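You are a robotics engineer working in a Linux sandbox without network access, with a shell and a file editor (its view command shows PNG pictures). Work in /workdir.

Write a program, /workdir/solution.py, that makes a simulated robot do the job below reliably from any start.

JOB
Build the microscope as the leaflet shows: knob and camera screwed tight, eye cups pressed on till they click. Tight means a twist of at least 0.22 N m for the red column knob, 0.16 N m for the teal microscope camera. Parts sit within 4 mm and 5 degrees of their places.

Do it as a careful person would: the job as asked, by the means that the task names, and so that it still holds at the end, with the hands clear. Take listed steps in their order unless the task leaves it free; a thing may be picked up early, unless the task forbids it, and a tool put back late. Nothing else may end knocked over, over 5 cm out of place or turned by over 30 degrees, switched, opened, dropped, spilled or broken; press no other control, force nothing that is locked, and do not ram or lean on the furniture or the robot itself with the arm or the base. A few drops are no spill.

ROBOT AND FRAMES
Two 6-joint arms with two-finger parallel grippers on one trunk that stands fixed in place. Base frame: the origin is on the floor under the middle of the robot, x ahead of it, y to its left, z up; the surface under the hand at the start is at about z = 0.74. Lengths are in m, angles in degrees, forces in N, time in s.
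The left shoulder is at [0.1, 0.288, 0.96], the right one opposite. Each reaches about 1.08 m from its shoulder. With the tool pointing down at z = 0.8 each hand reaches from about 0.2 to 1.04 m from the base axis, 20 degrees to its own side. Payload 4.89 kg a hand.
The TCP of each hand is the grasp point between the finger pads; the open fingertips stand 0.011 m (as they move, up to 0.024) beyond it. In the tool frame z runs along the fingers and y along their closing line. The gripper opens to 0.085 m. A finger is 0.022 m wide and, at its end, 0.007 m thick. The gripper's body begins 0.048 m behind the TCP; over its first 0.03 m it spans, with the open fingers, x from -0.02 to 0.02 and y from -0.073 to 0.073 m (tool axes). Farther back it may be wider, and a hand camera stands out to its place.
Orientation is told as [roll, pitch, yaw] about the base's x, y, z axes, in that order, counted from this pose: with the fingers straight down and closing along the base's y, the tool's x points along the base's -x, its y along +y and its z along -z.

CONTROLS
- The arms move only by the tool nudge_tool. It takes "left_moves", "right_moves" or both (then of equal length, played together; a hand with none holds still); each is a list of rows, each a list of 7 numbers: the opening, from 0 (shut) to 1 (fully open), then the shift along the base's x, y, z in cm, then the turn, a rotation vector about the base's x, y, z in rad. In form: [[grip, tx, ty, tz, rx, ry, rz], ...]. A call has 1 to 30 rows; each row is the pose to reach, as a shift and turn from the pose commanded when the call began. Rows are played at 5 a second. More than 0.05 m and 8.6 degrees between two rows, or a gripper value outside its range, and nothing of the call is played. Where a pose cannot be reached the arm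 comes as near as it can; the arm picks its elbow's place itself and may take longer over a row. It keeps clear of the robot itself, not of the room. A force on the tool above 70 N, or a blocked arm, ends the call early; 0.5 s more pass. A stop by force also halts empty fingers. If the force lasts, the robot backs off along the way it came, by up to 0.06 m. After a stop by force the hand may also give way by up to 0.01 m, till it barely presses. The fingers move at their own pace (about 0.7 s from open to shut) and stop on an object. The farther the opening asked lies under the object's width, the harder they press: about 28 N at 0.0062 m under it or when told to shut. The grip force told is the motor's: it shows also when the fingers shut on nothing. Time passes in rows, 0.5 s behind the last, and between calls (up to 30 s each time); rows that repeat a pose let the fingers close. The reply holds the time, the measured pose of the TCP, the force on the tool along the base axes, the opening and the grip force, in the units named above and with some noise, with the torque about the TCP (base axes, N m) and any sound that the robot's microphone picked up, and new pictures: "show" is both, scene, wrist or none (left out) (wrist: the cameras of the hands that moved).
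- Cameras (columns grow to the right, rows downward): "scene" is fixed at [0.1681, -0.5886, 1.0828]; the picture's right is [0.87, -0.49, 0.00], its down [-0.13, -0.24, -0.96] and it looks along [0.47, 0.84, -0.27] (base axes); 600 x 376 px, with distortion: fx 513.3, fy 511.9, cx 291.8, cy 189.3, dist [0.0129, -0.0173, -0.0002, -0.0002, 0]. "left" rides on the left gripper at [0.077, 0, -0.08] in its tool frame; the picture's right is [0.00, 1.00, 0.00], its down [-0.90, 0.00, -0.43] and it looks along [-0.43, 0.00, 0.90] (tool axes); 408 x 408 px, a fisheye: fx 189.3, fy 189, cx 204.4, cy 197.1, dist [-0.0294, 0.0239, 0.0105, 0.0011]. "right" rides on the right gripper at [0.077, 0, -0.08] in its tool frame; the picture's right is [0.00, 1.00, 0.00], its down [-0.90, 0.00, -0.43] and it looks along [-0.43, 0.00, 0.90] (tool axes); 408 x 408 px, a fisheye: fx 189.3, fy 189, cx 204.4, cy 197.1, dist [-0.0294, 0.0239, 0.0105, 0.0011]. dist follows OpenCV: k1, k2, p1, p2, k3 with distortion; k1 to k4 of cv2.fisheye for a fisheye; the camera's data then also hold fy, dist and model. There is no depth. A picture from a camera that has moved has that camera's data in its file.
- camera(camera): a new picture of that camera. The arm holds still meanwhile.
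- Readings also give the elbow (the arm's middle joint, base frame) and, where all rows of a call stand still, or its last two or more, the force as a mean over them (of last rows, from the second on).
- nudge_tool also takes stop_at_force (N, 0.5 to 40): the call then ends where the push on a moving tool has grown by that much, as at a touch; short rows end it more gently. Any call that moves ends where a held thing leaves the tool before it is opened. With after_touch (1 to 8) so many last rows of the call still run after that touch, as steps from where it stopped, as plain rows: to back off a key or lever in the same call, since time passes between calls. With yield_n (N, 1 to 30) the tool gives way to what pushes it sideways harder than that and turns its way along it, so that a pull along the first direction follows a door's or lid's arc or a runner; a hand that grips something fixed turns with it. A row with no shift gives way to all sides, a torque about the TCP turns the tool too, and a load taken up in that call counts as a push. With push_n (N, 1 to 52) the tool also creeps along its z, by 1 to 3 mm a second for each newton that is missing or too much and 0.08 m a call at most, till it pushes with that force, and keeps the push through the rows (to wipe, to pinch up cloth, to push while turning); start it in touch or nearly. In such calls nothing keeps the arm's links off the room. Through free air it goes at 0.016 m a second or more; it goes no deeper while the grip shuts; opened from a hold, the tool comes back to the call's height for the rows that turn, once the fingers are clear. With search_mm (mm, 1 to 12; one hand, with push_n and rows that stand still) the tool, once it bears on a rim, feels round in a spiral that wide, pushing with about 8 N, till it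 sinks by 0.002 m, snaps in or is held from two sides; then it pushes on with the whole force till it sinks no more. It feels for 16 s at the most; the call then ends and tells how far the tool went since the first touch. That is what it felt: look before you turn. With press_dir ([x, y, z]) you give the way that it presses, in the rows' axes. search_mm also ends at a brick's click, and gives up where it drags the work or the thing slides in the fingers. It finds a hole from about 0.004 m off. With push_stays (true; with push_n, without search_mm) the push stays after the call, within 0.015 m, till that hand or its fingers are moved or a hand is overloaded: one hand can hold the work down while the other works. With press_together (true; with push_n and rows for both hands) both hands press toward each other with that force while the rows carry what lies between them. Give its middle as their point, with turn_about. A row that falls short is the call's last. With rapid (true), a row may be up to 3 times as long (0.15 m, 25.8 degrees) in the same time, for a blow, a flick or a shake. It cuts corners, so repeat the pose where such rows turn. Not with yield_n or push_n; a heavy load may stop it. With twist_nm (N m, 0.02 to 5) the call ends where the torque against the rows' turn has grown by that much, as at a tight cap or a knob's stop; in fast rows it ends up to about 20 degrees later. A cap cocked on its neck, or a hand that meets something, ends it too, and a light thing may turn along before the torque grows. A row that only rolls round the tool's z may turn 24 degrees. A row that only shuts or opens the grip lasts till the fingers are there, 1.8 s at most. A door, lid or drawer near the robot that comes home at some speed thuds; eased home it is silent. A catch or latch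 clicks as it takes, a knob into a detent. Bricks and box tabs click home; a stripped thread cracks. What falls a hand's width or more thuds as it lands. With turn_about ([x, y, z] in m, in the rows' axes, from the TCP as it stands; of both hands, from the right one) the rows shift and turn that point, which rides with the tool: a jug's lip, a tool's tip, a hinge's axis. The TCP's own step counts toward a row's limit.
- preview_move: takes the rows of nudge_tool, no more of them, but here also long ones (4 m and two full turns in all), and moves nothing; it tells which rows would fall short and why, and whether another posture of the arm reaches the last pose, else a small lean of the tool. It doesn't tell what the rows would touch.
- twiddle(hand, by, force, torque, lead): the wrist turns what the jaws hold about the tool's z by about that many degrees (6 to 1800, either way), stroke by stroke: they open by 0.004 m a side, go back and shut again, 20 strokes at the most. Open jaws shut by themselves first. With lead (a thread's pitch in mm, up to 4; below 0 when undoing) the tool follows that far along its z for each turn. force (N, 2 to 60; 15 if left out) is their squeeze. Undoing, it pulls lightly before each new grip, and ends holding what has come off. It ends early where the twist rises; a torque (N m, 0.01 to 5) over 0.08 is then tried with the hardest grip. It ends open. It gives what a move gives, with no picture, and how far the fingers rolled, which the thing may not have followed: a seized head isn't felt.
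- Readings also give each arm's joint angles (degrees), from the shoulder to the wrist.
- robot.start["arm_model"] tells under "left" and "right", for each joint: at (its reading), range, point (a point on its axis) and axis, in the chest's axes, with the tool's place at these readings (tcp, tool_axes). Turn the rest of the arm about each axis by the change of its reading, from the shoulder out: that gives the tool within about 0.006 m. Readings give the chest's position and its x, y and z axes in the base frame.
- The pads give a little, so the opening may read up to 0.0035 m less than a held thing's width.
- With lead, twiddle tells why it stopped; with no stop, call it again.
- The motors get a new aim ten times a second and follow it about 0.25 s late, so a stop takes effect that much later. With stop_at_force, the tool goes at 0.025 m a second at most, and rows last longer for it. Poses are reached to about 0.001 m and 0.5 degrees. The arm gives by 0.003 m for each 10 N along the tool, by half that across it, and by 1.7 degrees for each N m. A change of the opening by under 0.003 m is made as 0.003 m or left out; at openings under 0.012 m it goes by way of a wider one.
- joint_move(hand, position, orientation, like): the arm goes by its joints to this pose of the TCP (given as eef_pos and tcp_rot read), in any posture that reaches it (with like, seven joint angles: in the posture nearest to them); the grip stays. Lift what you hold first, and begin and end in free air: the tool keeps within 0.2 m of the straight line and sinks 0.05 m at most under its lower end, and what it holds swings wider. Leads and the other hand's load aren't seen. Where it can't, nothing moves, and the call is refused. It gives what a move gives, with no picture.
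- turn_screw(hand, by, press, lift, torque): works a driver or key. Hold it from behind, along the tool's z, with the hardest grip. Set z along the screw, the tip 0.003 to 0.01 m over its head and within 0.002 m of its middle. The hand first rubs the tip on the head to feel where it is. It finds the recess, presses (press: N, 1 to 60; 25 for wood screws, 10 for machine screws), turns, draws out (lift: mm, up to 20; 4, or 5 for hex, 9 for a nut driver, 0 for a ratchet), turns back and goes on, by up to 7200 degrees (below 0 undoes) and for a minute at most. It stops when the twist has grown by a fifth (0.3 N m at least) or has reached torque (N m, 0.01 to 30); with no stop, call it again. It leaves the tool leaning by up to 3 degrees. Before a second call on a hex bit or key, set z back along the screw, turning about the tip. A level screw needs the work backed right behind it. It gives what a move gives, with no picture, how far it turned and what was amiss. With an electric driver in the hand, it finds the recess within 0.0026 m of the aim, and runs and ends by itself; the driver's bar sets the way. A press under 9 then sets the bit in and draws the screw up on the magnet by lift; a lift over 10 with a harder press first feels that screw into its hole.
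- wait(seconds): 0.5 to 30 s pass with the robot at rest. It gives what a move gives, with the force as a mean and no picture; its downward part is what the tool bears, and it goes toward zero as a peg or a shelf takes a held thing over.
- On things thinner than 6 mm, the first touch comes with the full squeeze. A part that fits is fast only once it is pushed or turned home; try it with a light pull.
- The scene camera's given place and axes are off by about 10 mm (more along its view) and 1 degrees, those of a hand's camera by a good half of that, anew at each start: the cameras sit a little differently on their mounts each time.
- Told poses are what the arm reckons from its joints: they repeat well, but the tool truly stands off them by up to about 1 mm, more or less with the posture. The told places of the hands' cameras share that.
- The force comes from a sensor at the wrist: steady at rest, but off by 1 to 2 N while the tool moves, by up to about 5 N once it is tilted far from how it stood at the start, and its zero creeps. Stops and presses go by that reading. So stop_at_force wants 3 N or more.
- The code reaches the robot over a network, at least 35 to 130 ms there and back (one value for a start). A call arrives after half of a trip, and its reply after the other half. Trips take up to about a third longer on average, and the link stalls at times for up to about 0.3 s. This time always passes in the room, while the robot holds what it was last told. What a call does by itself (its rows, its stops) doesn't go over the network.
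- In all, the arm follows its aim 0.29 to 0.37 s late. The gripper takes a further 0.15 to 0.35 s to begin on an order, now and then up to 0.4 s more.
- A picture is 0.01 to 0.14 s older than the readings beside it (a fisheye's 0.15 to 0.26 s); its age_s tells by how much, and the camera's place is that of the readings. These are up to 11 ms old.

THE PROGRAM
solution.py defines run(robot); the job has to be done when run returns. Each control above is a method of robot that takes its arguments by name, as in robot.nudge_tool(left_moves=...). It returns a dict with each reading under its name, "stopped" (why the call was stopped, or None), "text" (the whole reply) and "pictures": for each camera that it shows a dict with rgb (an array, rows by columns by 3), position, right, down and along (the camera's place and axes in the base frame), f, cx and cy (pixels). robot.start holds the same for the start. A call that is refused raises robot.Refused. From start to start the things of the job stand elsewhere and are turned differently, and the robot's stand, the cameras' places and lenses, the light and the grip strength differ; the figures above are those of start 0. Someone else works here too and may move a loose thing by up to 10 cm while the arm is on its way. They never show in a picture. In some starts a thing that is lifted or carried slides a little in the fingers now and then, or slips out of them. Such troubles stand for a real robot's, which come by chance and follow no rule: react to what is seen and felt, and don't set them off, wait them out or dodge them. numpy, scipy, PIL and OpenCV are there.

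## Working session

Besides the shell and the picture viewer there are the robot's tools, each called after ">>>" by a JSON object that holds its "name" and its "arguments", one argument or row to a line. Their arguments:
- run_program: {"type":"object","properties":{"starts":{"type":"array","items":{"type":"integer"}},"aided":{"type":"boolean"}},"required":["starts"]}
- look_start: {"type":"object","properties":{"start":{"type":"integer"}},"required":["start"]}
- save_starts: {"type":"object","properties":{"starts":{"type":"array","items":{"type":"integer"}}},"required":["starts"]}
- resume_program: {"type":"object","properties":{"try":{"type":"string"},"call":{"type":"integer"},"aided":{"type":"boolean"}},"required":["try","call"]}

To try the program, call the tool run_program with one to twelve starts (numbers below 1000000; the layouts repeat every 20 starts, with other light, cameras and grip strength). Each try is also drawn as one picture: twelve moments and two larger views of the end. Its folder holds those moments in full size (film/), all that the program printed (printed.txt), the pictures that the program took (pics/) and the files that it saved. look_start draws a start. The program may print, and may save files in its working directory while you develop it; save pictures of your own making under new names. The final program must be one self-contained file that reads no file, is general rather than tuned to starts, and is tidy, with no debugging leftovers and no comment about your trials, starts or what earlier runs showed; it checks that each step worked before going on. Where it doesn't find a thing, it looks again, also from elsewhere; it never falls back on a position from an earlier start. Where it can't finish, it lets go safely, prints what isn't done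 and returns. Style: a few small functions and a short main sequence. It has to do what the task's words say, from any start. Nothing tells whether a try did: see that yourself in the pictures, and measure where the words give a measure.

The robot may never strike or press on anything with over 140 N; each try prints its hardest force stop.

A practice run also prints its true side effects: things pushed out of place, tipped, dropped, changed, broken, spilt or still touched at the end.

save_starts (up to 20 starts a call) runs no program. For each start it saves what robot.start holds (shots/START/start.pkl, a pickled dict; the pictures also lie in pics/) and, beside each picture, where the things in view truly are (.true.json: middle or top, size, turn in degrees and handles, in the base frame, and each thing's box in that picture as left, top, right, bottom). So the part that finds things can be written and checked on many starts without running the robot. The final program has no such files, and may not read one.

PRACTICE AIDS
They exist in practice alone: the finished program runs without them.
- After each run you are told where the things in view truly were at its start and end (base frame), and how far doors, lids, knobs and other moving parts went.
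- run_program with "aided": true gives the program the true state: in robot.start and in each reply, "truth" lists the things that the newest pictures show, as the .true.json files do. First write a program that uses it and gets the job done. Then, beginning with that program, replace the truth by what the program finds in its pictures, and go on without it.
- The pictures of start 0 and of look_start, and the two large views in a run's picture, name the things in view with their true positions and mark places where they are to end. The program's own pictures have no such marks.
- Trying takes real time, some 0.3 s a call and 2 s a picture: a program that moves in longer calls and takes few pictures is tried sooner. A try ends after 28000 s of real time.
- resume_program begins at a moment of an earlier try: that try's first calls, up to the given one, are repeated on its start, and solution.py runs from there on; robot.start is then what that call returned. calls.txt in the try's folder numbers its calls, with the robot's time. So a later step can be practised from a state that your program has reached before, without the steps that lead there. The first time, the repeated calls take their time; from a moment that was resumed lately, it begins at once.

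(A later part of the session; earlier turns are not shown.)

```bash
cd /workdir; cat src/m2_view.py src/m2b_fit.py
```

```text
# ---------------------------------------------------------------- pictures

CAMERA = shift(77, 0, -80) @ turn("y", -25.45) @ turn("z", 90)


class View:
    """A picture of a hand's fisheye camera; its place follows the arm's calibration."""

    def __init__(self, arm, picture):
        self.arm, self.tool, self.width, self.lens, self.rgb = arm, arm.pose, arm.width, picture, picture["rgb"]
        self.smooth = cv2.GaussianBlur(self.rgb.astype(np.float32), (0, 0), 0.6) + 1

    @property
    def pose(self):
        return self.tool @ CAMERA @ motion(self.arm.mount)

    def bend(self, angle):
        return angle * np.polyval([*self.lens["dist"][::-1], 1], angle * angle)

    def project(self, points):
        local = apply(inv(self.pose), points)
        radius = np.hypot(local[..., 0], local[..., 1]) + 1e-9
        flat = local[..., :2] * (self.bend(np.arctan2(radius, local[..., 2])) / radius)[..., None]
        return flat * [self.lens["f"], self.lens["fy"]] + [self.lens["cx"], self.lens["cy"]]

    def rays(self, pixels):
        """Directions of pixels, in the camera's axes."""
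        flat = (pixels - [self.lens["cx"], self.lens["cy"]]) / [self.lens["f"], self.lens["fy"]]
        radius, angles = norm(flat, axis=-1, keepdims=True) + 1e-9, np.linspace(0, 1.6, 2000)
        angle = np.interp(radius, self.bend(angles), angles)
        return np.concatenate([flat / radius * np.sin(angle), np.cos(angle)], -1)

    def open_area(self):
        """The pixels that show neither the lens's rim nor the hand itself."""
        rays = self.rays(np.indices(self.rgb.shape[1::-1]).T).astype(np.float32)
        hand = hand_balls(self.width)
        centres = apply(inv(self.pose) @ self.tool, hand[:, :3])
        area = (rays[..., 2] > 0.46) & (rays[..., 1] < 0.75)
        for centre, radius in zip(centres, hand[:, 3] + 1.5):
            if norm(centre) > radius + 35:
                area &= rays @ centre.astype(np.float32) < np.sqrt(centre @ centre - radius ** 2)
        return area


def sample(image, pixels, how=cv2.INTER_LINEAR):
    return cv2.remap(image, pixels.astype(np.float32), None, how)


def calibrate(arm, views):
    """Find how the camera sits on the hand, from the features that its pictures share."""
    sift, features, matches = cv2.SIFT_create(1500, contrastThreshold=0.02, enable_precise_upscale=True), [], []
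    for view in views:
        grey = cv2.cvtColor(view.rgb, cv2.COLOR_RGB2GRAY)
        points, codes = sift.detectAndCompute(grey, cv2.erode(view.open_area.astype(np.uint8), np.ones((9, 9))))
        features.append((view, view.rays(np.array([point.pt for point in points])), codes))
    for (one, rays1, codes1), (two, rays2, codes2) in itertools.combinations(features, 2):
        best = [a for a, b in cv2.BFMatcher().knnMatch(codes1, codes2, k=2) if a.distance < 0.7 * b.distance]
        matches.append((one, rays1[[m.queryIdx for m in best]], two, rays2[[m.trainIdx for m in best]]))

    def errors(mount):
        arm.mount, gaps = mount, [mount / [8, 8, 12, 0.6, 0.6, 0.6] / 3]
        for one, rays1, two, rays2 in matches:
            a, b, line = rays1 @ one.pose[:3, :3].T, rays2 @ two.pose[:3, :3].T, two.pose[:3, 3] - one.pose[:3, 3]
            scale = np.hypot(norm(np.cross(a, line), axis=1), norm(np.cross(b, line), axis=1))
            gaps.append(one.lens["f"] * (np.cross(a, b) @ line) / scale)
        return np.concatenate(gaps)

    for scale in (3, 1, 0.4):
        arm.mount = least_squares(errors, arm.mount, loss="cauchy", f_scale=scale).x
    return errors(arm.mount)


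# ---------------------------------------------------------------- fitting shapes to edges

class Thing:
    """A shape at a pose. How well pictures usually match it depends on its colours and on the light."""

    def __init__(self, name, pose, shape=None):
        self.name, self.pose, self.shape, self.missing, self.usual = name, pose, shape or SHAPES[name], False, 0.4
        self.points = rim_points(self.shape, 8)
        self.radius = norm(self.points, axis=1).max()


def rim_points(shape, step):
    return np.vstack([apply(p.at, at_height(rim(p.outline, step)[0], z))
                      for p in shape for z in (p.bottom, (p.bottom + p.top) / 2, p.top)])


def edges(shape, eye, step):
    """Points and directions of a shape's rims, and of its contours as seen from the eye."""
    points, tangents = [], []
    for prism in shape:
        local, found = apply(inv(prism.at), eye), []
        for outline, bevel in [(prism.outline, prism.bevel)] + [(hole, 0) for hole in prism.holes]:
            ring, normals = rim(outline, step)
            for z in {prism.bottom + bevel, prism.top - bevel}:
                found.append((at_height(ring - bevel * normals, z), at_height(normals @ [[0, 1], [-1, 0]], 0)))
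        x, y, a, b, r = prism.outline
        heights = spread(prism.bottom, prism.top, step)
        for corner, side in itertools.product(np.array([[1, 1], [1, -1], [-1, 1], [-1, -1]]), (1, -1)):
            centre = corner * [a - r, b - r] + [x, y]
            sight = local[:2] - centre
            angle = np.arctan2(sight[1], sight[0]) + side * np.arccos(min(1, r / norm(sight)))
            normal = np.array([np.cos(angle), np.sin(angle)])
            if (normal * corner > 0).all() and norm(sight) > r:
                found.append((np.c_[np.tile(centre + r * normal, (len(heights), 1)), heights],
                              np.tile([0, 0, 1.0], (len(heights), 1))))
        points += [apply(prism.at, p) for p, _ in found]
        tangents += [t @ prism.at[:3, :3].T for _, t in found]
    return np.vstack(points), np.vstack(tangents)


def crossing(outline, eye, rays, grow):
    """Where rays enter and leave an outline."""
    x, y, a, b, r = outline
    angles = np.arange(24) * np.pi / 12
    normals = np.c_[np.cos(angles), np.sin(angles)]
    speed = rays[:, :2] @ normals.T + 1e-12
    at = (np.abs(normals) @ [a - r, b - r] + r + grow + normals @ ([x, y] - eye[:2])) / speed
    return np.where(speed < 0, at, -np.inf).max(1), np.where(speed > 0, at, np.inf).min(1)


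def hidden(thing, eye, points, grow):
    """Which points lie behind a thing that is grown by so much."""
    covered = np.zeros(len(points), bool)
    sights, centre = points - eye, thing.pose[:3, 3] - eye
    near = np.flatnonzero(norm(np.cross(sights, centre), axis=1) < (thing.radius + 5) * norm(sights, axis=1))
    for prism in thing.shape if len(near) else ():
        back, more = inv(thing.pose @ prism.at), grow - prism.bevel
        origin, rays = apply(back, eye), sights[near] @ back[:3, :3].T + 1e-12
        ends = (np.array([[prism.bottom - more], [prism.top + more]]) - origin[2]) / rays[:, 2]
        enter, leave = crossing(prism.outline, origin, rays, more)
        enter, leave = np.maximum(enter, ends.min(0)).clip(0), np.minimum(leave, ends.max(0)).clip(None, 1)
        hit = (enter < leave) & (prism.top - prism.bottom + 2 * more > 0)
        for hole in prism.holes:
            first, last = crossing(hole, origin, rays, -more)
            hit &= (first > enter) | (last < leave)
        covered[near] |= hit
    return covered


def seek(image, pixels, normals, reach):
    """The offset and the strength of the edge next to each pixel, along its normal."""
    steps = np.arange(-reach - 1, reach + 1.1, 0.5)
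    lines = pixels[:, None] + normals[:, None] * steps[:, None]
    profile = sum(sample(image, lines + k * (normals @ [[0, 1], [-1, 0]])[:, None], cv2.INTER_CUBIC) for k in (-1, 0, 1))
    slope = norm(profile[:, 2:] - profile[:, :-2], axis=2) / 3
    before, middle, after, steps = slope[:, :-2], slope[:, 1:-1], slope[:, 2:], steps[2:-2]
    merit = middle * (middle >= before) * (middle > after) * np.exp(-(steps / reach) ** 2)
    best = np.arange(len(pixels)), merit.argmax(1)
    bend = np.minimum(before - 2 * middle + after, -1e-6)[best]
    found = merit[best] > 0
    return found * (steps[best[1]] + 0.25 * (before - after)[best] / bend), found * middle[best]


Marks = namedtuple("Marks", "view thing points pixels normals weights")

# The share of the expected edge points that pictures bear out, and their number.
Match = namedtuple("Match", "share count")


def measure(view, thing, others, reach):
    """Pair the visible edges of a thing with edges in a picture."""
    eye = view.pose[:3, 3]
    grain = norm(eye - thing.pose[:3, 3]) / view.lens["f"]
    points, tangents = edges(thing.shape, apply(inv(thing.pose), eye), max(1.5, 2.5 * grain))
    places = apply(thing.pose, points)
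    seen = sample(view.open_area.astype(np.uint8), view.project(places)[None], cv2.INTER_NEAREST)[0] > 0
    for other in others:
        seen[seen] = ~hidden(other, eye, places[seen], -0.4 if other is thing else 1.0)
    if seen.sum() < 8:
        return None
    pixels = view.project(places[seen])
    normals = (view.project(apply(thing.pose, points + 0.1 * tangents)[seen]) - pixels) @ [[0, 1], [-1, 0]]
    normals /= norm(normals, axis=1, keepdims=True) + 1e-9
    offsets, strengths = seek(view.smooth, pixels, normals, reach)
    return Marks(view, thing, points[seen], pixels + normals * offsets[:, None], normals, ((strengths - 3) / 12).clip(0, 1))


def misfit(marks):
    return ((marks.view.project(apply(marks.thing.pose, marks.points)) - marks.pixels) * marks.normals).sum(1)


def fit(pairs, others, assign, spreads, reaches):
    """Adjust the numbers that assign() takes till the things match their views."""
    values, spreads = np.zeros(len(spreads)), np.array(spreads, float)
    for reach in reaches:
        assign(values)
        marks = list(filter(None, (measure(view, thing, others, reach) for view, thing in pairs)))
        if not marks:
            return Match(0.0, 0.0)
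        weights, slopes = np.concatenate([m.weights for m in marks]), []
        for nudge in np.vstack([np.diag(spreads) * 1e-3, 0 * spreads]):
            assign(values + nudge)
            slopes.append(np.concatenate([misfit(m) for m in marks]))
        errors, step = slopes.pop(), np.zeros(len(values))
        slopes = (np.array(slopes) - errors) * 1e3
        for _ in range(8):
            trusted = slopes * weights / (1 + ((errors + step @ slopes) / (reach / 4)) ** 2) ** 2
            step = -np.linalg.solve(trusted @ slopes.T + np.eye(len(values)), trusted @ errors + values / spreads)
        values += step * spreads
    assign(values)
    borne = weights * (np.abs(errors + step @ slopes) < 0.8)
    return Match(borne.sum() / (len(borne) + 10), borne.sum())


FLAT = (10, 10, 0, 0, 0, 10)


def locate(thing, views, others, spreads=FLAT, reaches=(5, 3, 2, 1.5), about=None, riders=()):
    """Fit a thing's pose. The spreads tell how far it may shift and turn in the axes of about, or in level ones."""
    about = shift(*thing.pose[:3, 3]) if about is None else about
    free, relative = np.flatnonzero(spreads), {each: inv(about) @ each.pose for each in (thing, *riders)}

    def assign(values):
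        moved = about @ motion(values @ np.eye(6)[free])
        for each, pose in relative.items():
            each.pose = moved @ pose

    return fit(list(itertools.product(views, relative)), {thing, *others}, assign, np.array(spreads)[free], reaches)


def refit(thing, views, others, starts, *options):
    """Fit a thing from several starts, and keep the pose that most edges bear out."""
    results = []
    for thing.pose in starts:
        results.append((locate(thing, views, others, *options), thing.pose))
    match, thing.pose = max(results, key=lambda result: result[0].count)
    return match


def in_sight(view, thing, others):
    """The share of a thing that a view should show."""
    places = apply(thing.pose, thing.points)
    seen = sample(view.open_area.astype(np.uint8), view.project(places)[None], cv2.INTER_NEAREST)[0] > 0
    for other in set(others) - {thing}:
        seen[seen] = ~hidden(other, view.pose[:3, 3], places[seen], 2)
    return seen.mean()


def adjust(arm, views, things, others):
    """Fit how the camera sits on the hand, together with the places of things that stand on the bench."""
    mount, poses = arm.mount, [thing.pose for thing in things]

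    def assign(values):
        arm.mount = mount + values[:6]
        for thing, pose, (x, y, yaw) in zip(things, poses, values[6:].reshape(-1, 3)):
            thing.pose = pose @ shift(x, y) @ turn("z", yaw)

    pairs = [(view, thing) for view in views for thing in others
             if view.arm is arm and norm(view.pose[:3, 3] - thing.pose[:3, 3]) < 520]
    return fit(pairs, others, assign, [2, 2, 3, 0.2, 0.2, 0.2] + [5] * 3 * len(things), (2.5, 1.5, 1.5))
```

```bash
cd /workdir; cat src/m2c_find.py src/m3_arm.py
```

```text
# ---------------------------------------------------------------- finding things by their colours

# The mean and spread of log green, log red/green and log blue/green, all counted from the bench mat's.
COLOURS = {"mat": ((0, 0, 0), (0.6, 0.08, 0.08)), "black": ((-1.2, 0.28, 0.1), (0.5, 0.25, 0.25)),
           "white": ((0.7, 0.4, 0.14), (0.45, 0.1, 0.1)), "grey": ((-0.2, 0.37, 0.22), (0.4, 0.1, 0.08)),
           "blue": ((-0.5, -0.12, 0.62), (0.7, 0.15, 0.18)), "teal": ((0, -0.08, 0.35), (0.5, 0.14, 0.12)),
           "beige": ((0.1, 0.54, -0.3), (0.5, 0.13, 0.13)), "red": ((-0.5, 1.2, 0.1), (0.6, 0.35, 0.2)),
           "glass": ((-0.6, 0.37, 0.5), (0.7, 0.12, 0.22)), "metal": ((0, 0.38, 0.18), (0.9, 0.13, 0.2)),
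           "slate": ((0, 0.3, 0.3), (0.5, 0.07, 0.07))}
CELL = 3.0


def greenish(view):
    red, green, blue = view.smooth.transpose(2, 0, 1)
    return (green > 1.25 * red) & (green > 1.05 * blue) & (green > 25) & view.open_area


def likeness(view, grounds):
    """How well each pixel matches each colour and the ground, from 0 to 255; a last channel marks the pixels that count."""
    logs = np.log(view.smooth) @ np.float32([[0, 1, 0], [1, -1, -1], [0, 0, 1]])
    logs -= np.median(logs[greenish(view)], 0)
    maps = {name: np.exp(-0.5 * (((logs - np.float32(mean)) / np.float32(width)) ** 2).sum(2))
            for name, (mean, width) in COLOURS.items()}
    ground = np.max([maps[name] for name in grounds], 0) ** 3
    return np.uint8(255.4 * np.dstack([*maps.values(), ground, view.open_area]) * view.open_area[..., None])


def grid(xs, ys, z):
    return np.stack(np.meshgrid(xs, ys, [z], indexing="ij"), -1)[:, :, 0]


def find_bench(views):
    """The bench top's frame: at its front left corner, with x into the depth and y to the left."""
    cells = grid(np.arange(-300, 1700, 4.0), np.arange(-1700, 1200, 4.0), TABLE)
    votes, looks = np.zeros((2, *cells.shape[:2]))
    for view in views:
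        pixels, weight = view.project(cells), norm(cells - view.pose[:3, 3], axis=2) ** -4
        votes += weight * sample(greenish(view).astype(np.float32), pixels)
        looks += weight * sample(view.open_area.astype(np.float32), pixels)
    mat = cv2.morphologyEx((votes > 0.5 * looks).astype(np.uint8), cv2.MORPH_OPEN, np.ones((5, 5)))
    _, labels, sizes, _ = cv2.connectedComponentsWithStats(cv2.dilate(mat, np.ones((11, 11))))
    points = cells[(labels == 1 + sizes[1:, 4].argmax()) & (mat > 0)][:, :2]
    _, (depth, length), angle = cv2.minAreaRect(points.astype(np.float32))
    frame = turn("z", (angle + 90 * (depth > length) + 90) % 180 - 90)
    local = points @ frame[:2, :2]
    return frame @ shift(local[:, 0].min(), local[:, 1].max(), TABLE)


# A level surface that parts may lie on: its frame, two corners, and the colours that show round a part there.
Floor = namedtuple("Floor", "pose low high colours")


def mat_of(bench):
    return Floor(bench, np.array([0, -1000]), np.array([620, 0]), ["mat"])


def plate_of(base):
    return Floor(base @ shift(z=18), np.array([-90, -115]), np.array([90, 115]), ["mat", "grey"])


class Chart:
    """What some views say about the colours at each height over a patch of a floor."""

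    def __init__(self, views, floor, place, half):
        self.views, self.floor, self.maps = views, floor, [likeness(view, floor.colours) for view in views]
        middle = apply(inv(floor.pose), place)[:2]
        low, high = (middle - half).clip(floor.low - 45, floor.high - 50), (middle + half).clip(floor.low + 50, floor.high + 45)
        self.cells = grid(np.arange(low[0], high[0], CELL), np.arange(low[1], high[1], CELL), 0)
        self.inside = ((self.cells[..., :2] > floor.low) & (self.cells[..., :2] < floor.high)).all(2)
        self.places, self.layers = apply(floor.pose, self.cells), {}
        self.weights = [np.float32((400 / norm(self.places - view.pose[:3, 3], axis=2)) ** 3) for view in views]

    def layer(self, z):
        """For each colour, for "solid" and for the "ground" behind: the log of its chance at this height, in 80ths."""
        if z not in self.layers:
            total = sum(weight[..., None] * sample(maps, view.project(self.places + [0, 0, z]))
                        for view, maps, weight in zip(self.views, self.maps, self.weights))
            *colours, ground = np.moveaxis(total[..., :-1] / (total[..., -1:] + 5), 2, 0)
            ground = np.where(self.inside, np.cbrt(ground), 0.5)
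            chances = dict(zip(COLOURS, colours), ground=ground, solid=1 - ground)
            self.layers[z] = {name: np.pad(np.uint8(80 * np.log(1 + 20 * chance)), 100) for name, chance in chances.items()}
        return self.layers[z]

    def match(self, probes, yaw):
        """How well the probes match at each place, from 0 to 1."""
        (rows, columns), score = self.cells.shape[:2], 0
        for colour, points in probes.items():
            steps, total = np.rint(apply(turn("z", yaw), points) / CELL).astype(int) + 100, np.zeros((rows, columns), np.uint16)
            for (i, j, _), z in zip(steps, np.rint(points[:, 2] / 4)):
                total += self.layer(4 * z)[colour][i:i + rows, j:j + columns]
            score += total / np.float32(80 * len(points))
        return np.exp(score / len(probes)) / 20

    def guesses(self, probes, others=(), period=360):
        """Likely poses of a thing that stands on the floor beside the others, with their scores, best first."""
        yaws = np.arange(0, period, min(15, 600 / norm(probes["ground"][:, :2], axis=1).max()))
        scores = np.array([self.match(probes, yaw) for yaw in yaws]) * self.inside
        for other in others:
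            near = norm(self.places - other.pose[:3, 3], axis=2) < other.radius + 10
            filled = [prism._replace(holes=()) for prism in other.shape]
            scores[:, near] *= distance(filled, apply(inv(other.pose), self.places[near] + [0, 0, 12])) > 10
        while True:
            k, i, j = np.unravel_index(scores.argmax(), scores.shape)
            yield scores[k, i, j], self.floor.pose @ shift(*self.cells[i, j]) @ turn("z", yaws[k])
            alike = np.abs((yaws - yaws[k] + period / 2) % period - period / 2) <= 45
            scores[alike[:, None, None] & (norm(self.cells - self.cells[i, j], axis=2) < 25)] = 0

    def find(self, name, others, rest=SAME, leaning=False):
        """How well the colours and edges of a part that lies in this way match at best, and its pose there."""
        thing, results, starts, spreads = Thing(name, SAME), [], [rest], FLAT if rest is SAME else (10, 10, 1, 4, 4, 10)
        if leaning:
            spreads, middle = (8, 8, 8, 12, 12, 12), shift(z=apply(rest, thing.points)[:, 2].max() / 2)
            draws = np.random.default_rng(0).normal([0, 0, 6, 0, 0, 0], [5, 5, 2, 15, 15, 5], (30, 6))
            starts = [middle @ motion(draw) @ inv(middle) @ rest for draw in draws]
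        guesses = self.guesses(probes_of(name, rest), others, period_of(name, rest))
        for score, place in itertools.islice(guesses, 2 if leaning else 6):
            if results and score < 0.85 * results[0][2]:
                break
            views = sorted(self.views, key=lambda view: norm(view.pose[:3, 3] - place[:3, 3]))[:7]
            match = refit(thing, views, others, [place @ start for start in starts], spreads, (4, 2.5, 1.5))
            results.append((score * match.share * match.count / (match.count + 8) / (1 + 0.2 * leaning), thing.pose, score))
        return max(results, key=lambda result: result[0])[:2]


def turn_by_hole(view, thing):
    """The knob's faces differ by its threaded hole alone: turn its pose over if a view shows the other face."""
    x, y, z = apply(inv(thing.pose), view.pose[:3, 3])
    if thing.name != "knob" or abs(z) < 0.7 * np.hypot(x, y) or norm([x, y, z]) > 380:
        return False
    pixels = view.project(apply(thing.pose, grid(np.arange(-9, 10), np.arange(-9, 10), 16.5 * (z > 0))))
    reds, in_view = sample(view.smooth, pixels)[..., 0], sample(view.open_area.astype(np.float32), pixels).min() > 0
    log("hole", z, np.percentile(reds, 3) / np.median(reds), in_view)  #D
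    wrong = in_view and (np.percentile(reds, 3) < 0.7 * np.median(reds)) == (z > 0)
    if wrong:
        thing.pose = thing.pose @ shift(z=16.5) @ turn("x", 180)
    return wrong


FOLDS = {"heat pad": 2, "board holder": 2, "jaw": 2, "zoom body": 2, "long spacer": 4, "short spacer": 4, "camera": 4,
         "knob": 24, "eyepiece": 24, "eye cup": 24, "adapter": 24}


def period_of(name, rest):
    """The turn on the bench after which a part looks the same again."""
    return 360 // FOLDS.get(name, 1) if abs(rest[2, 2]) > 0.99 else 360


def twins(name, pose):
    """The poses in which a part looks just as in this one."""
    return [pose @ turn("z", yaw) for yaw in range(0, 360, period_of(name, SAME))]


@functools.cache
def rests(name):
    """The ways in which a part can lie on the bench, the upright one first."""
    points = rim_points(SHAPES[name], 2)
    cloud = np.random.default_rng(0).uniform(points.min(0), points.max(0), (20000, 3))
    middle = cloud[distance(SHAPES[name], cloud) < 0].mean(0)
    rocks = np.array([(turn("z", yaw) @ turn("x", 10))[:3, 2] for yaw in range(0, 360, 30)])
    found, same = [SAME], [turn("x", 180)] * (len(SHAPES[name]) == 1)
    for face in sorted(ConvexHull(points - middle).equations.round(3).tolist(), key=lambda face: -face[3]):
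        rest = motion(np.r_[0, 0, 0, Rotation.align_vectors([0, 0, -1], face[:3])[0].as_rotvec(degrees=True)])
        steady = (apply(rest, points - middle) @ rocks.T).min(0).max() < face[3] + 0.04
        if steady and all(twin[2, :3] @ rest[2, :3] < 0.96 for known in found + same for twin in twins(name, known)):
            found.append(shift(z=-face[3]) @ rest @ shift(*-middle))
    return found


def probes_of(name, rest):
    """Points on a lying part's upper faces by colour, points in it, and points round it through which the ground shows."""
    rng, faces, solid = np.random.default_rng(0), {}, []

    def gap(points):
        return distance(SHAPES[name], apply(inv(rest), points))

    for prism in (prism for prism in SHAPES[name] if min(prism.outline[2:4]) > 4.5):
        x, y, a, b, _ = prism.outline
        inner = rng.uniform([x - a, y - b, prism.bottom], [x + a, y + b, prism.top], (600, 3))
        inner = inner[distance([prism._replace(bottom=-999, top=999, at=SAME)], inner) < -1]
        ring = rim(prism.outline, 0.5)[0]
        skin = [at_height(inner[:, :2], prism.top), at_height(inner[:, :2], prism.bottom)]
        if prism.top > prism.bottom + 4:
            skin.append(np.c_[ring, rng.uniform(prism.bottom + 1, prism.top - 1, len(ring))])
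        skin = apply(rest @ prism.at, rng.permutation(np.vstack(skin)))
        top = skin[(gap(skin + [0, 0, 0.5]) > 0.4) & (gap(skin + [0, 0, 9]) > 4)][:30]
        if len(top) and prism.at is SAME:
            faces.setdefault(prism.colour, []).append(top)
        solid.append(top if prism.colour in ("metal", "glass") else apply(rest @ prism.at, inner[:30]))
    corners = apply(rest, rim_points(SHAPES[name], 8))
    low, high = corners.min(0) - 12, corners.max(0) + 12
    points = rng.uniform([low[0], low[1], -20], [high[0], high[1], min(high[2], 70)], (8000, 3)).clip([-999, -999, 0])
    beneath = np.min([gap(points * [1, 1, 0] + [0, 0, z]) for z in (1, 20, 35, 50)], 0)
    faces.update(solid=solid, ground=[points[(np.abs(gap(points) - 10) < 4) & (beneath > 6 - 0.3 * points[:, 2])]])
    return {colour: rng.permutation(np.vstack(found))[:90 if colour == "ground" else 45] for colour, found in faces.items()}


def front_probes(name):
    """Probes for a big thing whose far side is out of sight: its rim, and the mat before it."""
    prism = SHAPES[name][0]
    ring, normals = rim(prism.outline, 12)
    return {prism.colour: at_height(ring - 5 * normals, prism.top)[ring[:, 1] < 90],
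            "ground": at_height(ring + 7 * normals, 0)[ring[:, 1] < -55]}


# ---------------------------------------------------------------- the arms

LOST = "left the tool"

# Points round the lid of a wrist motor.
CAP = at_height(rim(disc(72), 19)[0], 39)


def tip_length(opening):
    """How far the fingertips stand beyond the TCP."""
    return np.sqrt(57.5 ** 2 - (opening / 2 - 5.5) ** 2) - 33


def balls(start, end, radius, count):
    return np.append(start, radius) + np.arange(count)[:, None] / max(1, count - 1) * np.append(np.subtract(end, start), 0)


@functools.lru_cache(200)
def hand_balls(opening):
    """Balls (x, y, z, radius) that fill the gripper and its camera, in the tool frame."""
    y, tip = opening / 2, tip_length(opening)
    half = [balls((-8, y + 3.5, tip - 3.5), (8, y + 3.5, tip - 3.5), 3.5, 4),
            balls((20, 0, -95), (20, 8, -95), 15, 1), balls((0, 22, -90), (0, 22, -115), 20, 2)]
    for x in (-1, 1):
        half += [balls((5 * x, y + 7, tip - 12), (5 * x, y + 7, tip - 40), 7, 5),
                 balls((9 * x, y + 24, tip - 45), (9 * x, 58, -75), 11, 4),
                 balls((9 * x, y + 9, tip - 46), (9 * x, 14, -70), 9, 4),
                 balls((9 * x, 8, -59), (9 * x, 44, -84), 11, 3)]
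    half += [balls((-44, 8, -94), (-44, 8, -108), 13, 2)]
    middle = [balls((45, 0, -102), (85, 0, -98), 20, 4), balls((0, 0, -120), (0, 0, -150), 39, 2)]
    return np.vstack(half + [np.vstack(half) * [1, -1, 1, 1]] + middle)


def hand_at(pose, opening):
    hand = hand_balls(opening)
    return np.column_stack([apply(pose, hand[:, :3]), hand[:, 3]])


class Arm:
    """One arm with its camera. Its posture is (azimuth, reach, height, pitch, swing, roll)."""

    def __init__(self, robot, name):
        self.robot, self.name, self.reply = robot, name, robot.start
        self.side = 1 if name == "left" else -1
        self.shoulder = np.array([60.0, 420 * self.side, 960])
        self.mount, self.opening = np.zeros(6), 85.0
        self.load = self.hold = self.grasp = self.source = self.berth = None

    def read(self, key):
        return np.array(self.reply[f"{self.name}_{key}"])

    @property
    def pose(self):
        pose = shift(*1000 * self.read("eef_pos"))
        pose[:3, :3] = Rotation.from_euler("xyz", self.read("tcp_rot"), degrees=True).as_matrix()
        return pose @ DOWN

    @property
    def width(self):
        return 1000 * self.read("gripper_width")

    def posture(self, pose):
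        x, y, z = pose[:3, 3] - 242 * pose[:3, 2] - self.shoulder
        ahead = np.sqrt(max(x * x + y * y - 134 ** 2, 1))
        azimuth = np.degrees(np.arctan2(y, x) + self.side * np.arctan2(134, ahead))
        m = turn("z", -azimuth) @ pose @ DOWN
        pitch, swing, roll = np.arctan2(m[0, 2], m[2, 2]), -np.arcsin(m[1, 2]), np.arctan2(m[1, 0], m[1, 1])
        return np.r_[azimuth, ahead - 100 * np.cos(pitch), z + 100 * np.sin(pitch), np.degrees([pitch, swing, roll])]

    def links(self, posture):
        """The poses of the shoulder, the wrist's first joint, its middle and the tool."""
        azimuth, reach, height, pitch, swing, roll = posture
        shoulder = shift(*self.shoulder) @ turn("z", azimuth)
        wrist = shoulder @ shift(reach, 0, height) @ turn("y", pitch)
        middle = wrist @ shift(100, -134 * self.side) @ turn("x", swing)
        return shoulder, wrist, middle, middle @ turn("z", roll) @ DOWN @ shift(z=242)

    def pose_of(self, posture):
        return self.links(posture)[-1]

    @staticmethod
    def reaches(posture):
        _, reach, height, pitch, swing, roll = posture
        return (190 < np.hypot(reach, height) < 808 and reach > 110 and -95 < pitch < 50
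                and abs(swing) < 65 and abs(roll) < 168)

    def arm_balls(self, posture):
        shoulder, wrist, middle, _ = self.links(posture)
        span = np.hypot(*posture[1:3])
        rise = np.arctan2(posture[2], posture[1]) + np.arccos(min(1, (425 ** 2 + span ** 2 - 392 ** 2) / (850 * span)))
        elbow, inward = 425 * np.array([np.cos(rise), 0, np.sin(rise)]), np.array([0, -self.side, 0])
        return np.vstack([balls(*apply(shoulder, np.array([138 * inward, elbow + 138 * inward])), 66, 8),
                          balls(apply(shoulder, elbow), wrist[:3, 3], 54, 10),
                          balls(*apply(wrist, np.outer([-5, 134], inward)), 54, 6),
                          balls(*apply(middle, np.array([[-114, 0, 0], [-50, 0, 0]])), 52, 3),
                          balls(*apply(middle, np.array([[0, 0, 26], [0, 0, -60]])), 49, 4),
                          at_height(apply(wrist @ turn("x", -90 * self.side), CAP), 20)])

    def body(self, pose, opening):
        """Balls that fill the arm and its hand at a pose."""
        return np.vstack([self.arm_balls(self.posture(pose)), hand_at(pose, opening)])

    def look(self):
        return View(self, self.robot.camera(camera=self.name)["pictures"][self.name])

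    def has_load(self):
        """Whether the fingers' opening and a picture both show the load in the hand."""
        if self.width < self.grasp.width - self.grasp.play - 1:
            return False
        load = Thing(self.load.name, self.pose @ self.hold)
        log("has load", locate(Thing(load.name, load.pose), [self.look()], [], (2, 1, 3, 0, 0, 0), (4, 2.5, 1.5), self.pose))  #D
        return locate(load, [self.look()], [], (2, 1, 3, 0, 0, 0), (4, 2.5, 1.5), self.pose).share > 0.35

    def send(self, steps, **options):
        """Play shifts and turns from the present pose; tell why the arm stopped, if it did."""
        rows = [[self.opening / 85, *(step[:3] / 10), *np.radians(step[3:])] for step in steps]
        self.reply = self.robot.nudge_tool(**{f"{self.name}_moves": np.array(rows).tolist()}, **options)
        if self.reply["stopped"] and not options: log("STOPPED", heard(self), self.width)  #D
        if "thud" in self.reply["text"] or "crack" in self.reply["text"] or "leant" in self.reply["text"]: log("HEARD", heard(self), self.posture(self.pose))  #D
        if self.load and (self.width < 2 or LOST in self.reply["text"]) and not self.has_load():
            part, self.load = self.load, None
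            part.pose, part.missing = shift(*(self.pose @ self.hold)[:2, 3], TABLE), True
            raise Trouble(f"the {part.name} slipped out of the hand")
        return self.reply["stopped"]

    def play(self, poses, **options):
        """Go through poses that lie a row apart, till something stops the arm. A light grip may seem lost, and hold."""
        while poses:
            stopped = self.send([difference(self.pose, pose) for pose in poses[:30]], **options)
            if stopped and LOST not in self.reply["text"]:
                return stopped
            ways = [norm(difference(self.pose, pose) * [1, 1, 1, 6, 6, 6]) for pose in poses[:30]]
            poses = poses[np.argmin(ways) if stopped else 30:]
        return None

    def sweep(self, postures):
        """Poses a row apart along a line through postures."""
        poses = [self.pose_of(postures[0])]
        for start, end in zip(postures, postures[1:]):
            fine = [self.pose_of(posture) for posture in np.linspace(start, end, 7)]
            steps = np.array([difference(a, b) for a, b in zip(fine, fine[1:])])
            count = int(6 * max(norm(steps[:, :3], axis=1).max() / 42, norm(steps[:, 3:], axis=1).max() / 7.5)) + 1
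            poses += [self.pose_of(posture) for posture in np.linspace(start, end, count + 1)[1:]]
        return poses[1:]
```

```bash
cd /workdir; cat src/m4_world.py src/m5_plan.py
```

```text
# ---------------------------------------------------------------- the room, and ways through it

def box(low, high):
    low, high = np.array(low, float), np.array(high, float)
    return [Prism(rect(*(high - low)[:2], 0, *(high + low)[:2] / 2), low[2], high[2], "")]


class World:
    """The arms, the room and the things that have been found."""

    def __init__(self, robot):
        self.robot, self.arms = robot, [Arm(robot, "left"), Arm(robot, "right")]
        self.views = [View(arm, robot.start["pictures"][arm.name]) for arm in self.arms]
        self.things, self.built, self.confirmed, self.tried = [], [], set(), []
        self.place_room(30)

    def place_room(self, doubt):
        """The bench stands in a corner; the side wall in front of it carries a cabinet."""
        self.bench = find_bench(self.views)
        walls = (box((-1500, -doubt, -900), (900, 300, 1500)) + box((700 - doubt, -1800, -900), (900, 0, 1500))
                 + box((-900, -175 - doubt, 290), (-335, 0, 630)))
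        self.room = [Thing("bench", self.bench, box((0, -1500, -60), (700, 0, 0))), Thing("walls", self.bench, walls),
                     Thing("stand", SAME, box((-60, -530, 700), (165, 530, 800)))]
        for arm in self.arms:
            folded = [arm.pose_of([azimuth * arm.side, 270, 440, 0, 0, 0]) for azimuth in range(30, -70, -10)]
            arm.berth = max(folded, key=lambda pose: min(25, *self.clearance(arm, [pose])))

    def other(self, arm):
        return self.arms[arm is self.arms[0]]

    def named(self, name):
        return [thing for thing in self.things if thing.name == name]

    def gap(self, balls, ignore=(), least=30.0):
        """The least distance between some balls and the things round them, up to a limit."""
        middle = balls[:, :3].mean(0)
        span = (norm(balls[:, :3] - middle, axis=1) + balls[:, 3]).max()
        for thing in self.room + self.things:
            if thing in ignore or norm(middle - thing.pose[:3, 3]) > span + thing.radius + least:
                continue
            near = balls[norm(balls[:, :3] - thing.pose[:3, 3], axis=1) < thing.radius + balls[:, 3] + least]
            if len(near):
                least = min(least, (distance(thing.shape, apply(inv(thing.pose), near[:, :3])) - near[:, 3]).min())
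        return least

    def clearance(self, arm, poses):
        """How close the arm's links, and its hand with the load, come to anything at these poses."""
        bodies = [arm.body(pose, max(arm.width, arm.opening)) for pose in poses]
        if arm.load:
            bodies += [at_height(apply(pose @ arm.hold, arm.load.points[::2]), 1) for pose in poses]
        bodies = np.vstack(bodies)
        return np.array([self.gap(bodies[which], [arm.load]) for which in (bodies[:, 3] > 45, bodies[:, 3] <= 45)])

    def crowding(self, arm, poses, their_pose):
        """The least distance from the other arm at these poses."""
        mine, theirs = np.vstack([arm.body(pose, 85) for pose in poses]), self.other(arm).body(their_pose, 85)
        theirs, mine = theirs[theirs[:, 3] > 10], mine[mine[:, 3] > 10]
        return (norm(mine[:, None, :3] - theirs[:, :3], axis=2) - mine[:, None, 3] - theirs[:, 3]).min()

    def route(self, arm, goal):
        """Poses that lead clear of everything to the goal, or None."""
        ends = arm.posture(arm.pose), arm.posture(goal)
        margins, best = self.clearance(arm, [arm.pose, goal]) - 1, (0, None)
        lifts = [[raised(arm, end, z, reach) for end in ends]
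                 for reach in (800, 550, 380) for z in (900, 970, 1040, 1110, 1180)] + [[]]
        for vias in lifts if arm.reaches(ends[1]) else ():
            poses = arm.sweep([ends[0], *vias, ends[1]])
            gaps = self.clearance(arm, poses)
            spare = (gaps - margins.clip(None, 4)).min()
            roomy = (gaps > margins.clip(None, [20, 15])).all()
            if (roomy or spare > best[0]) and self.crowding(arm, poses[::-2], self.other(arm).pose) > 30:
                best = spare + 1, poses
                if roomy:
                    break
        return best[1]

    def go(self, arm, goal):
        poses = self.route(arm, goal)
        if not poses:
            self.park(self.other(arm))
            poses = self.route(arm, goal)
        if not poses:
            raise Trouble(f"the {arm.name} arm has no free way")
        stopped = arm.play(poses + [goal] * 2)
        if stopped or norm(difference(arm.pose, goal)) > 8:
            raise Trouble(f"the {arm.name} arm did not get there ({stopped})")

    def park(self, arm):
        """Fold an arm up, as far to its own side as the room allows."""
        if norm(difference(arm.pose, arm.berth)) > 10:
            arm.play(self.route(arm, arm.berth))

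    def inspect(self, view):
        """Mark the loose things that a picture does not show where they were."""
        for thing in set(self.things[2:]) - {*self.built, *self.confirmed, view.arm.load}:
            if norm(thing.pose[:3, 3] - view.pose[:3, 3]) < 420 and in_sight(view, thing, self.things) > 0.5:
                trial = Thing(thing.name, thing.pose)
                share = locate(trial, [view], set(self.things) - {thing}, (2, 2, 0, 0, 0, 3), (3, 1.5)).share
                if share < 0.27 and not thing.missing: log("MISSING", thing.name, share); snap(self, view, "missing")  #D
                thing.missing |= share < 0.27


def raised(arm, posture, z, reach):
    """The posture with the tool at least that high and the arm stretched no farther than that."""
    height = min(posture[2] + max(0, z - arm.pose_of(posture)[2, 3]), 620)
    return np.r_[posture[0], min(posture[1], reach, np.sqrt(795 ** 2 - height ** 2)), height, posture[3:]]


# ---------------------------------------------------------------- looking round

LEANS = [(0, -22, 0), (65, 8, -12), (140, 0, 15), (35, 20, 0), (-50, -8, 18), (-120, 10, -15)]
CLOSE_LEANS = [(0, -10, 0), (90, 0, 10), (160, 0, 0), (-90, 0, -10)]
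SEARCH_ORDER = ["base", "heat pad", "focus arm", "ring light", "zoom body", "head", "board holder", "knob", "camera",
                "jaw", "jaw", "long spacer", "eyepiece", "eyepiece", "short spacer", "adapter", "eye cup", "eye cup"]


def glance(world, arm, spot, lean):
    """A picture from about that spot, with the hand leant by (roll, pitch, swing); None if there is no way."""
    azimuth = arm.posture(shift(*spot) @ DOWN)[0]
    attitude = turn("z", azimuth) @ turn("y", lean[1]) @ turn("x", lean[2]) @ turn("z", lean[0]) @ DOWN
    middle = apply(world.bench, np.array([100, -520, 0]))
    pulls = [(middle - spot) * [1, 1, 0], (arm.shoulder - spot) * [1, 1, 0]]
    shifts = [a * pulls[0] + b * pulls[1] for a in np.linspace(0, 1, 11) for b in np.linspace(0, 0.4, 11)]
    for goal in (shift(*(spot + pull)) @ attitude for pull in sorted(shifts, key=norm)):
        if arm.reaches(arm.posture(goal)) and world.clearance(arm, [goal]).min() > 18:
            with contextlib.suppress(Trouble):
                world.go(arm, goal)
                return arm.look()
            break
    return None


def tour(world):
    """Pictures of the whole bench, taken with both hands."""
    spots, views = apply(world.bench, np.c_[[130, 340] * 6, np.linspace(-150, -850, 12), [260] * 12]), []
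    for arm, share in zip(world.arms[::-1], (spots[6:], spots[5::-1])):
        world.park(world.other(arm))
        views += filter(None, (glance(world, arm, spot, lean) for spot, lean in zip(share, LEANS)))
    return views


def circle(world, place, radius):
    """Pictures from all round a place."""
    arm = min(world.arms, key=lambda arm: norm(arm.shoulder - place) - 150 * (arm is world.builder))
    world.park(world.other(arm))
    spots = place + radius * np.array([[0, 1, 0], [-1, 0, 0], [0, -1, 0], [1, 0, 0]])
    return list(filter(None, (glance(world, arm, spot, lean) for spot, lean in zip(spots, CLOSE_LEANS))))


def above(thing):
    return apply(thing.pose, thing.points.mean(0)) * [1, 1, 0] + [0, 0, TABLE + 230]


def search(world, thing, views, place, half):
    """The best match for a thing round a place, however it lies or leans, as a share of the usual; and the thing there."""
    built = world.built if thing in world.built else []
    others = [other for other in world.things if other not in (thing, *built) and not other.missing]
    results, floors = [], [mat_of(world.bench)] + ([] if built else [plate_of(world.built[0].pose)])
    for chart in (Chart(views, floor, place, half + thing.radius) for floor in floors):
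        results += [(*chart.find(thing.name, others, rest), chart, rest) for rest in ([SAME] if built else rests(thing.name))]
        results.sort(key=lambda result: -result[0])
        if built or results[0][0] > 0.7 * thing.usual:
            break
    else:
        results += [chart.find(thing.name, others, rest, True) for _, _, chart, rest in results[:2]]
    match, pose, *_ = max(results, key=lambda result: result[0])
    log("again", thing.name, thing.usual, np.array([r[0] for r in results]), pose[:3, 3], slant(pose), difference(thing.pose, pose)); [snap(world, v, "again") for v in views[-4:]]  #D
    return match / thing.usual / (0.6 if built else 1), Thing(thing.name, pose)


def find_again(world, thing):
    """Look for a thing round its last place, farther round, and then all over the bench."""
    place, views = above(thing), []
    for radius, least in (0, 0.66), (120, 0.58), (250, 0.5), (900, 0.4):
        views += circle(world, place, radius) if radius < 900 else tour(world)
        match, found = search(world, thing, views, place, 130 + radius)
        if 0.4 < match < 0.9 and norm(above(found) - place) + radius > 70:
            views += circle(world, above(found), 0)
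            match, found = search(world, thing, views, place, 130 + radius)
        if match > least:
            move = found.pose @ inv(thing.pose)
            for each in world.built if thing in world.built else [thing]:
                each.pose = move @ each.pose
            for view in views:
                turn_by_hole(view, thing)
                world.inspect(view)
            return True
    return False


def survey(world):
    """Look the bench over with both hands, calibrate their cameras and find all the things."""
    unknown = box((0, -1500, 0), (700, 0, 205)) + box((470, -1500, 0), (700, 0, 320))
    world.room.append(Thing("unknown", world.bench, unknown))
    world.views += tour(world)
    for arm in world.arms:
        calibrate(arm, [view for view in world.views if view.arm is arm])
    world.place_room(0)
    chart = Chart(world.views, mat_of(world.bench), world.bench[:3, 3], 1100)
    for name in ("leaflet", "power supply"):
        world.things.append(Thing(name, next(chart.guesses(front_probes(name)))[1]))
    for name in SEARCH_ORDER:
        match, pose = chart.find(name, world.things)
        log("found", name, match, pose)  #D
        thing = Thing(name, pose)
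        thing.missing, thing.usual = match < 0.24, max(match, thing.usual)
        world.things.append(thing)
    world.built = world.named("base")
    world.builder = min(world.arms, key=lambda arm: norm(arm.shoulder - world.built[0].pose[:3, 3]))
    world.views += circle(world, apply(world.built[0].pose, np.array([0, -20, 250])), 0)
    match = adjust(world.builder, world.views, world.things[2:], world.things[2:])
    log("adjust", match.share, world.builder.mount)  #D
    adjust(world.other(world.builder), world.views, [], world.things[2:])


# ---------------------------------------------------------------- choosing grasps

TILTS = (0, 10, -10, 20, -20, 30, -30, 40, -40, 50, -50)
BACK, ROUGH, LIFT = 85, 10, shift(z=40)

# Where the pads go (x, y and their lowest z), the turns of the closing line from the part's y, the width, a handicap,
# the hand's tilts, how much wider it opens, and by how much the width may be off.
# A rough grip only serves to move a part on the bench.
Grip = namedtuple("Grip", "x y low yaws width cost tilts ajar play", defaults=(0, TILTS, 12, 3.8))
GRIPS = {
    "heat pad": [Grip(x, 0, 1.5, [0], 50, abs(x) / 20) for x in (0, -20, 20)]
    + [Grip(x, 0, 1.5, [-30, 30], 62, ROUGH + abs(x) / 20, ajar=20, play=15) for x in (0, -30, 30)],
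    "board holder": [Grip(0, 0, 2, [0], 50), Grip(0, 0, 4, [90], 39.3, 4, ajar=6)],
    "jaw": [Grip(0, 0, 14, [90], 16), Grip(0, 0, 14.5, [0], 40, 0.5), Grip(0, 0, 2, [0], 40, ROUGH, ())],
    "long spacer": [Grip(0, 0, 20, [0], 36)],
    "short spacer": [Grip(0, 0, 5, [0], 36)],
    "ring light": [Grip(0, y, 1.5, [90, 270], 28.2, abs(y - 18) / 10) for y in (10, 18, 26)]
    + [Grip(0, 63, 8, [90, 270], 40, 3), Grip(0, 63, 11.5, [0, 180], 40, 4)],
    "focus arm": [Grip(0, 56, 26, [90, 270], 44), Grip(0, 26, 22, [90, 270], 72.6, 1),
                  Grip(0, 45, 24, [0, 180], 73.8, 4)],
    "knob": [Grip(0, 0, 3, [0], 33.6)],
    "zoom body": [Grip(0, 0, 50, [0], 56), Grip(0, 0, 44, [90], 69.5, 1)],
    "head": [Grip(0, 22, 7, [90, 270], 56), Grip(0, 23.3, 32, range(0, 360, 30), 30, 3),
             Grip(0, 7.2, 4, [0, 180], 64, ROUGH, ())],
    "eyepiece": [Grip(0, 0, 23, [0], 30)],
    "eye cup": [Grip(0, 0, 4, [0], 33.8)],
    "adapter": [Grip(0, 0, 23, [0], 30.3)],
    "camera": [Grip(0, 0, 23, [0], 37.8)],
}
Grasp = namedtuple("Grasp", "cost tool tilt width ajar play")
Hold = namedtuple("Hold", "cost arm grasp pose")
Plan = namedtuple("Plan", "cost arm grasp part source target ferry")
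NO_PLAN = Plan(np.inf, *[None] * 6)


def cheapest(*options):
    return min(options, key=lambda option: option[0])


@functools.cache
def grasps(name, fallen):
    """The tool's poses in a part's frame. A fallen part may be taken from any side."""
    found = []
    for grip in GRIPS[name]:
        tip, ajar = tip_length(grip.width), min(85, grip.width + grip.ajar)
        for tilt, yaw in itertools.product(grip.tilts, grip.yaws):
            height = grip.low + 11 * abs(np.sin(np.radians(tilt))) + 6 * np.cos(np.radians(tilt))
            tool = shift(grip.x, grip.y, height) @ turn("z", yaw) @ turn("y", tilt) @ DOWN @ shift(z=6 - tip)
            found.append(Grasp(grip.cost + abs(tilt) / 10, tool, tilt, grip.width, ajar, grip.play))
        for tilt, yaw, depth in itertools.product(range(-165, 181, 15) if fallen else (), grip.yaws, (7, 0)):
            tool = shift(grip.x, grip.y, grip.low + 6) @ turn("z", yaw) @ turn("y", tilt) @ DOWN @ shift(z=depth - tip)
            found.append(Grasp(ROUGH + grip.cost % ROUGH + 2 * (depth == 0), tool, tilt, grip.width, ajar, grip.play))
    hands = [np.vstack([hand_at(grasp.tool @ shift(z=-z), grasp.ajar) for z in (0, 15, 35, 60)]) for grasp in found]
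    return [grasp for grasp, hand in zip(found, hands) if (distance(SHAPES[name], hand[:, :3]) - hand[:, 3]).min() > 1.5]


def strain(arm, pose, grasp, lift):
    """How awkward it is to hold a part at a pose, lift it and draw back from it; infinite if out of reach."""
    tool = pose @ grasp.tool
    lean = 180 - slant(tool)
    postures = np.array([arm.posture(each) for each in (tool, lift @ tool, tool @ shift(z=-BACK))]) if lean < 82 else []
    if lean >= 82 or not all(map(arm.reaches, postures)):
        return np.inf
    stretch, roll = np.hypot(*postures[:, 1:3].T).max(), np.abs(postures[:, 5]).max()
    return max(0, stretch - 780) / 15 + (roll / 150) ** 2 + (grasp.cost >= ROUGH) * (lean / 40) ** 2


def tightness(world, arm, part, pose, grasp, lift):
    """How tight it is for the hand to come, grip and lift there; infinite if it would touch something."""
    tool, back = pose @ grasp.tool, pose @ grasp.tool @ shift(z=-BACK)
    if world.gap(hand_at(tool, grasp.ajar), [part], 1) < 0.8:
        return np.inf
    balls = np.vstack([arm.body(tool @ shift(z=-z), grasp.ajar) for z in (0, 15, 35, 60, BACK)]
                      + [arm.body(shift(*k * lift[:3, 3]) @ tool, grasp.width) for k in np.linspace(0, 1, 4)])
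    if world.gap(balls, [part], 1) < 0.8:
        return np.inf
    balls[balls[:, 3] < 8, :3] += 8 * lift[:3, 3] / norm(lift[:3, 3])
    if world.gap(balls, [part], 3) < 2.5 or world.crowding(arm, [lift @ tool, back], world.other(arm).berth) < 35:
        return np.inf
    balls[balls[:, 3] > 45, 3] += 6
    tries = sum(other is arm and norm(difference(tool, tried)) < 15 for other, tried in world.tried)
    return (10 - world.gap(balls, [part], 10)) ** 2 / 20 + tries * (tries - 1) / 2


def stance(world, arm, part, pose, grasp, lift):
    """The cost and the pose of the turn of a symmetric part that suits the arm best."""
    best = np.inf, None
    for cost, twin in sorted(((strain(arm, twin, grasp, lift), twin) for twin in twins(part.name, pose)), key=lambda o: o[0]):
        if cost < best[0] - 0.1:
            best = cheapest(best, (cost + askew(twin, grasp) + tightness(world, arm, part, twin, grasp, lift), twin))
    return best


def askew(pose, grasp):
    """A handicap for fingers that would not close level on a fallen part."""
    return (slant(pose) > 45) * 20 * (pose @ grasp.tool)[2, 1] ** 2


def holds(world, part, pose, lift):
    """The ways for either arm to hold a part at a pose, best first."""
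    found = []
    for arm, grasp in itertools.product(world.arms, grasps(part.name, slant(pose) > 45)):
        cost, twin = stance(world, arm, part, pose, grasp, lift)
        found.append(Hold(cost + grasp.cost + 2 * (arm is not world.builder), arm, grasp, twin))
    return sorted((hold for hold in found if hold.cost < np.inf), key=lambda hold: hold.cost)


def best_at(world, part, options, pose, limit=np.inf):
    """The best of some holds that serves at a pose on the bench too: the cost of both, the hold and that pose."""
    best = limit, None, None
    for hold in options:
        if hold.cost < best[0]:
            cost, twin = stance(world, hold.arm, part, pose, hold.grasp, LIFT)
            best = cheapest(best, (hold.cost + cost, hold, twin))
    return best


def free_spots(world, part, rest):
    """Poses on the bench with room round them for the part to lie that way, the roomiest first."""
    spots = []
    for x, y in itertools.product(range(70, 400, 30), range(-780, -100, 30)):
        for yaw in range(0, period_of(part.name, rest), 45):
            pose = world.bench @ shift(x, y) @ turn("z", yaw) @ rest
            points = apply(pose, part.points[::3])
            gap = world.gap(at_height(points, 0), [part, world.room[0]], 60)
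            if gap > 18 and apply(inv(world.bench), points)[:, 0].min() > 25:
                spots.append((norm(pose[:3, 3] - part.pose[:3, 3]) / 100 - min(gap, 30) - gap / 15, pose))
    return [pose for _, pose in sorted(spots, key=lambda spot: spot[0])]


def plan_ferry(world, part, pickings, fittings, best):
    """A way to stand a part up on a spot from where it can be fitted, if that is better than the best plan so far."""
    for count, spot in enumerate(free_spots(world, part, SAME) if pickings else ()):
        if best.cost < pickings[0].cost + fittings[0].cost + 2 + count / 25:
            break
        onward = best_at(world, part, fittings, spot, best.cost - pickings[0].cost - 2)[0] + 2
        cost, picking, target = best_at(world, part, pickings, spot, best.cost - onward) if onward < np.inf else [None] * 3
        if picking:
            best = Plan(cost + onward, picking.arm, picking.grasp, part, picking.pose, target, True)
    return best


def plan_turnover(world, part, pickings):
    """A way to lay a fallen part on its side, such that it can be stood up from there."""
    sides = [rest for rest in rests(part.name) if abs(rest[2, 2]) < 0.5]
    spots = [free_spots(world, part, rest)[:60] for rest in sides]
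    for spot in itertools.chain(*zip(*spots)):
        cost, picking, target = best_at(world, part, pickings, spot)
        raisings = holds(world, part, spot, LIFT) if picking else []
        if any(best_at(world, part, raisings, shift(*spot[:2, 3], TABLE) @ turn("z", yaw))[1] for yaw in (0, 90, 180, 270)):
            return Plan(cost + 100, picking.arm, picking.grasp, part, picking.pose, target, True)
    return NO_PLAN


def make_plan(world, part, seat, lift, upright):
    """The best way to bring a part to its seat, or else to a spot from where that can be done."""
    fittings = [hold for hold in holds(world, part, seat, shift(*lift * seat[:3, 2]))
                if hold.grasp.cost < ROUGH and not (upright and hold.grasp.tilt)]
    cost, fitting, source = best_at(world, part, fittings, part.pose)
    best = Plan(cost, fitting.arm, fitting.grasp, part, source, fitting.pose, False) if fitting else NO_PLAN
    if fittings and cost > fittings[0].cost + 3:
        pickings = holds(world, part, part.pose, LIFT)
        best = plan_ferry(world, part, pickings, fittings, best)
        if pickings and not best.arm and slant(part.pose) > 45:
            best = plan_turnover(world, part, pickings)
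    return best


def plan_clearing(world, part, seat, lift, upright):
    """A way to move aside a neighbour that keeps the hand from a part."""
    middle, loose = apply(part.pose, part.points.mean(0)), set(world.things[2:]) - {part, *world.built}
    for other in sorted(loose, key=lambda other: norm(other.pose[:3, 3] - middle))[:4]:
        pose, other.pose = other.pose, SAME
        helps = make_plan(world, part, seat, lift, upright).arm
        other.pose = pose
        pickings = holds(world, other, pose, LIFT) if helps else []
        for spot in free_spots(world, other, SAME) if pickings else ():
            cost, picking, target = best_at(world, other, pickings, spot) if norm(spot[:3, 3] - middle) > 200 else [None] * 3
            if picking:
                return Plan(cost, picking.arm, picking.grasp, other, picking.pose, target, True)
    return NO_PLAN
```

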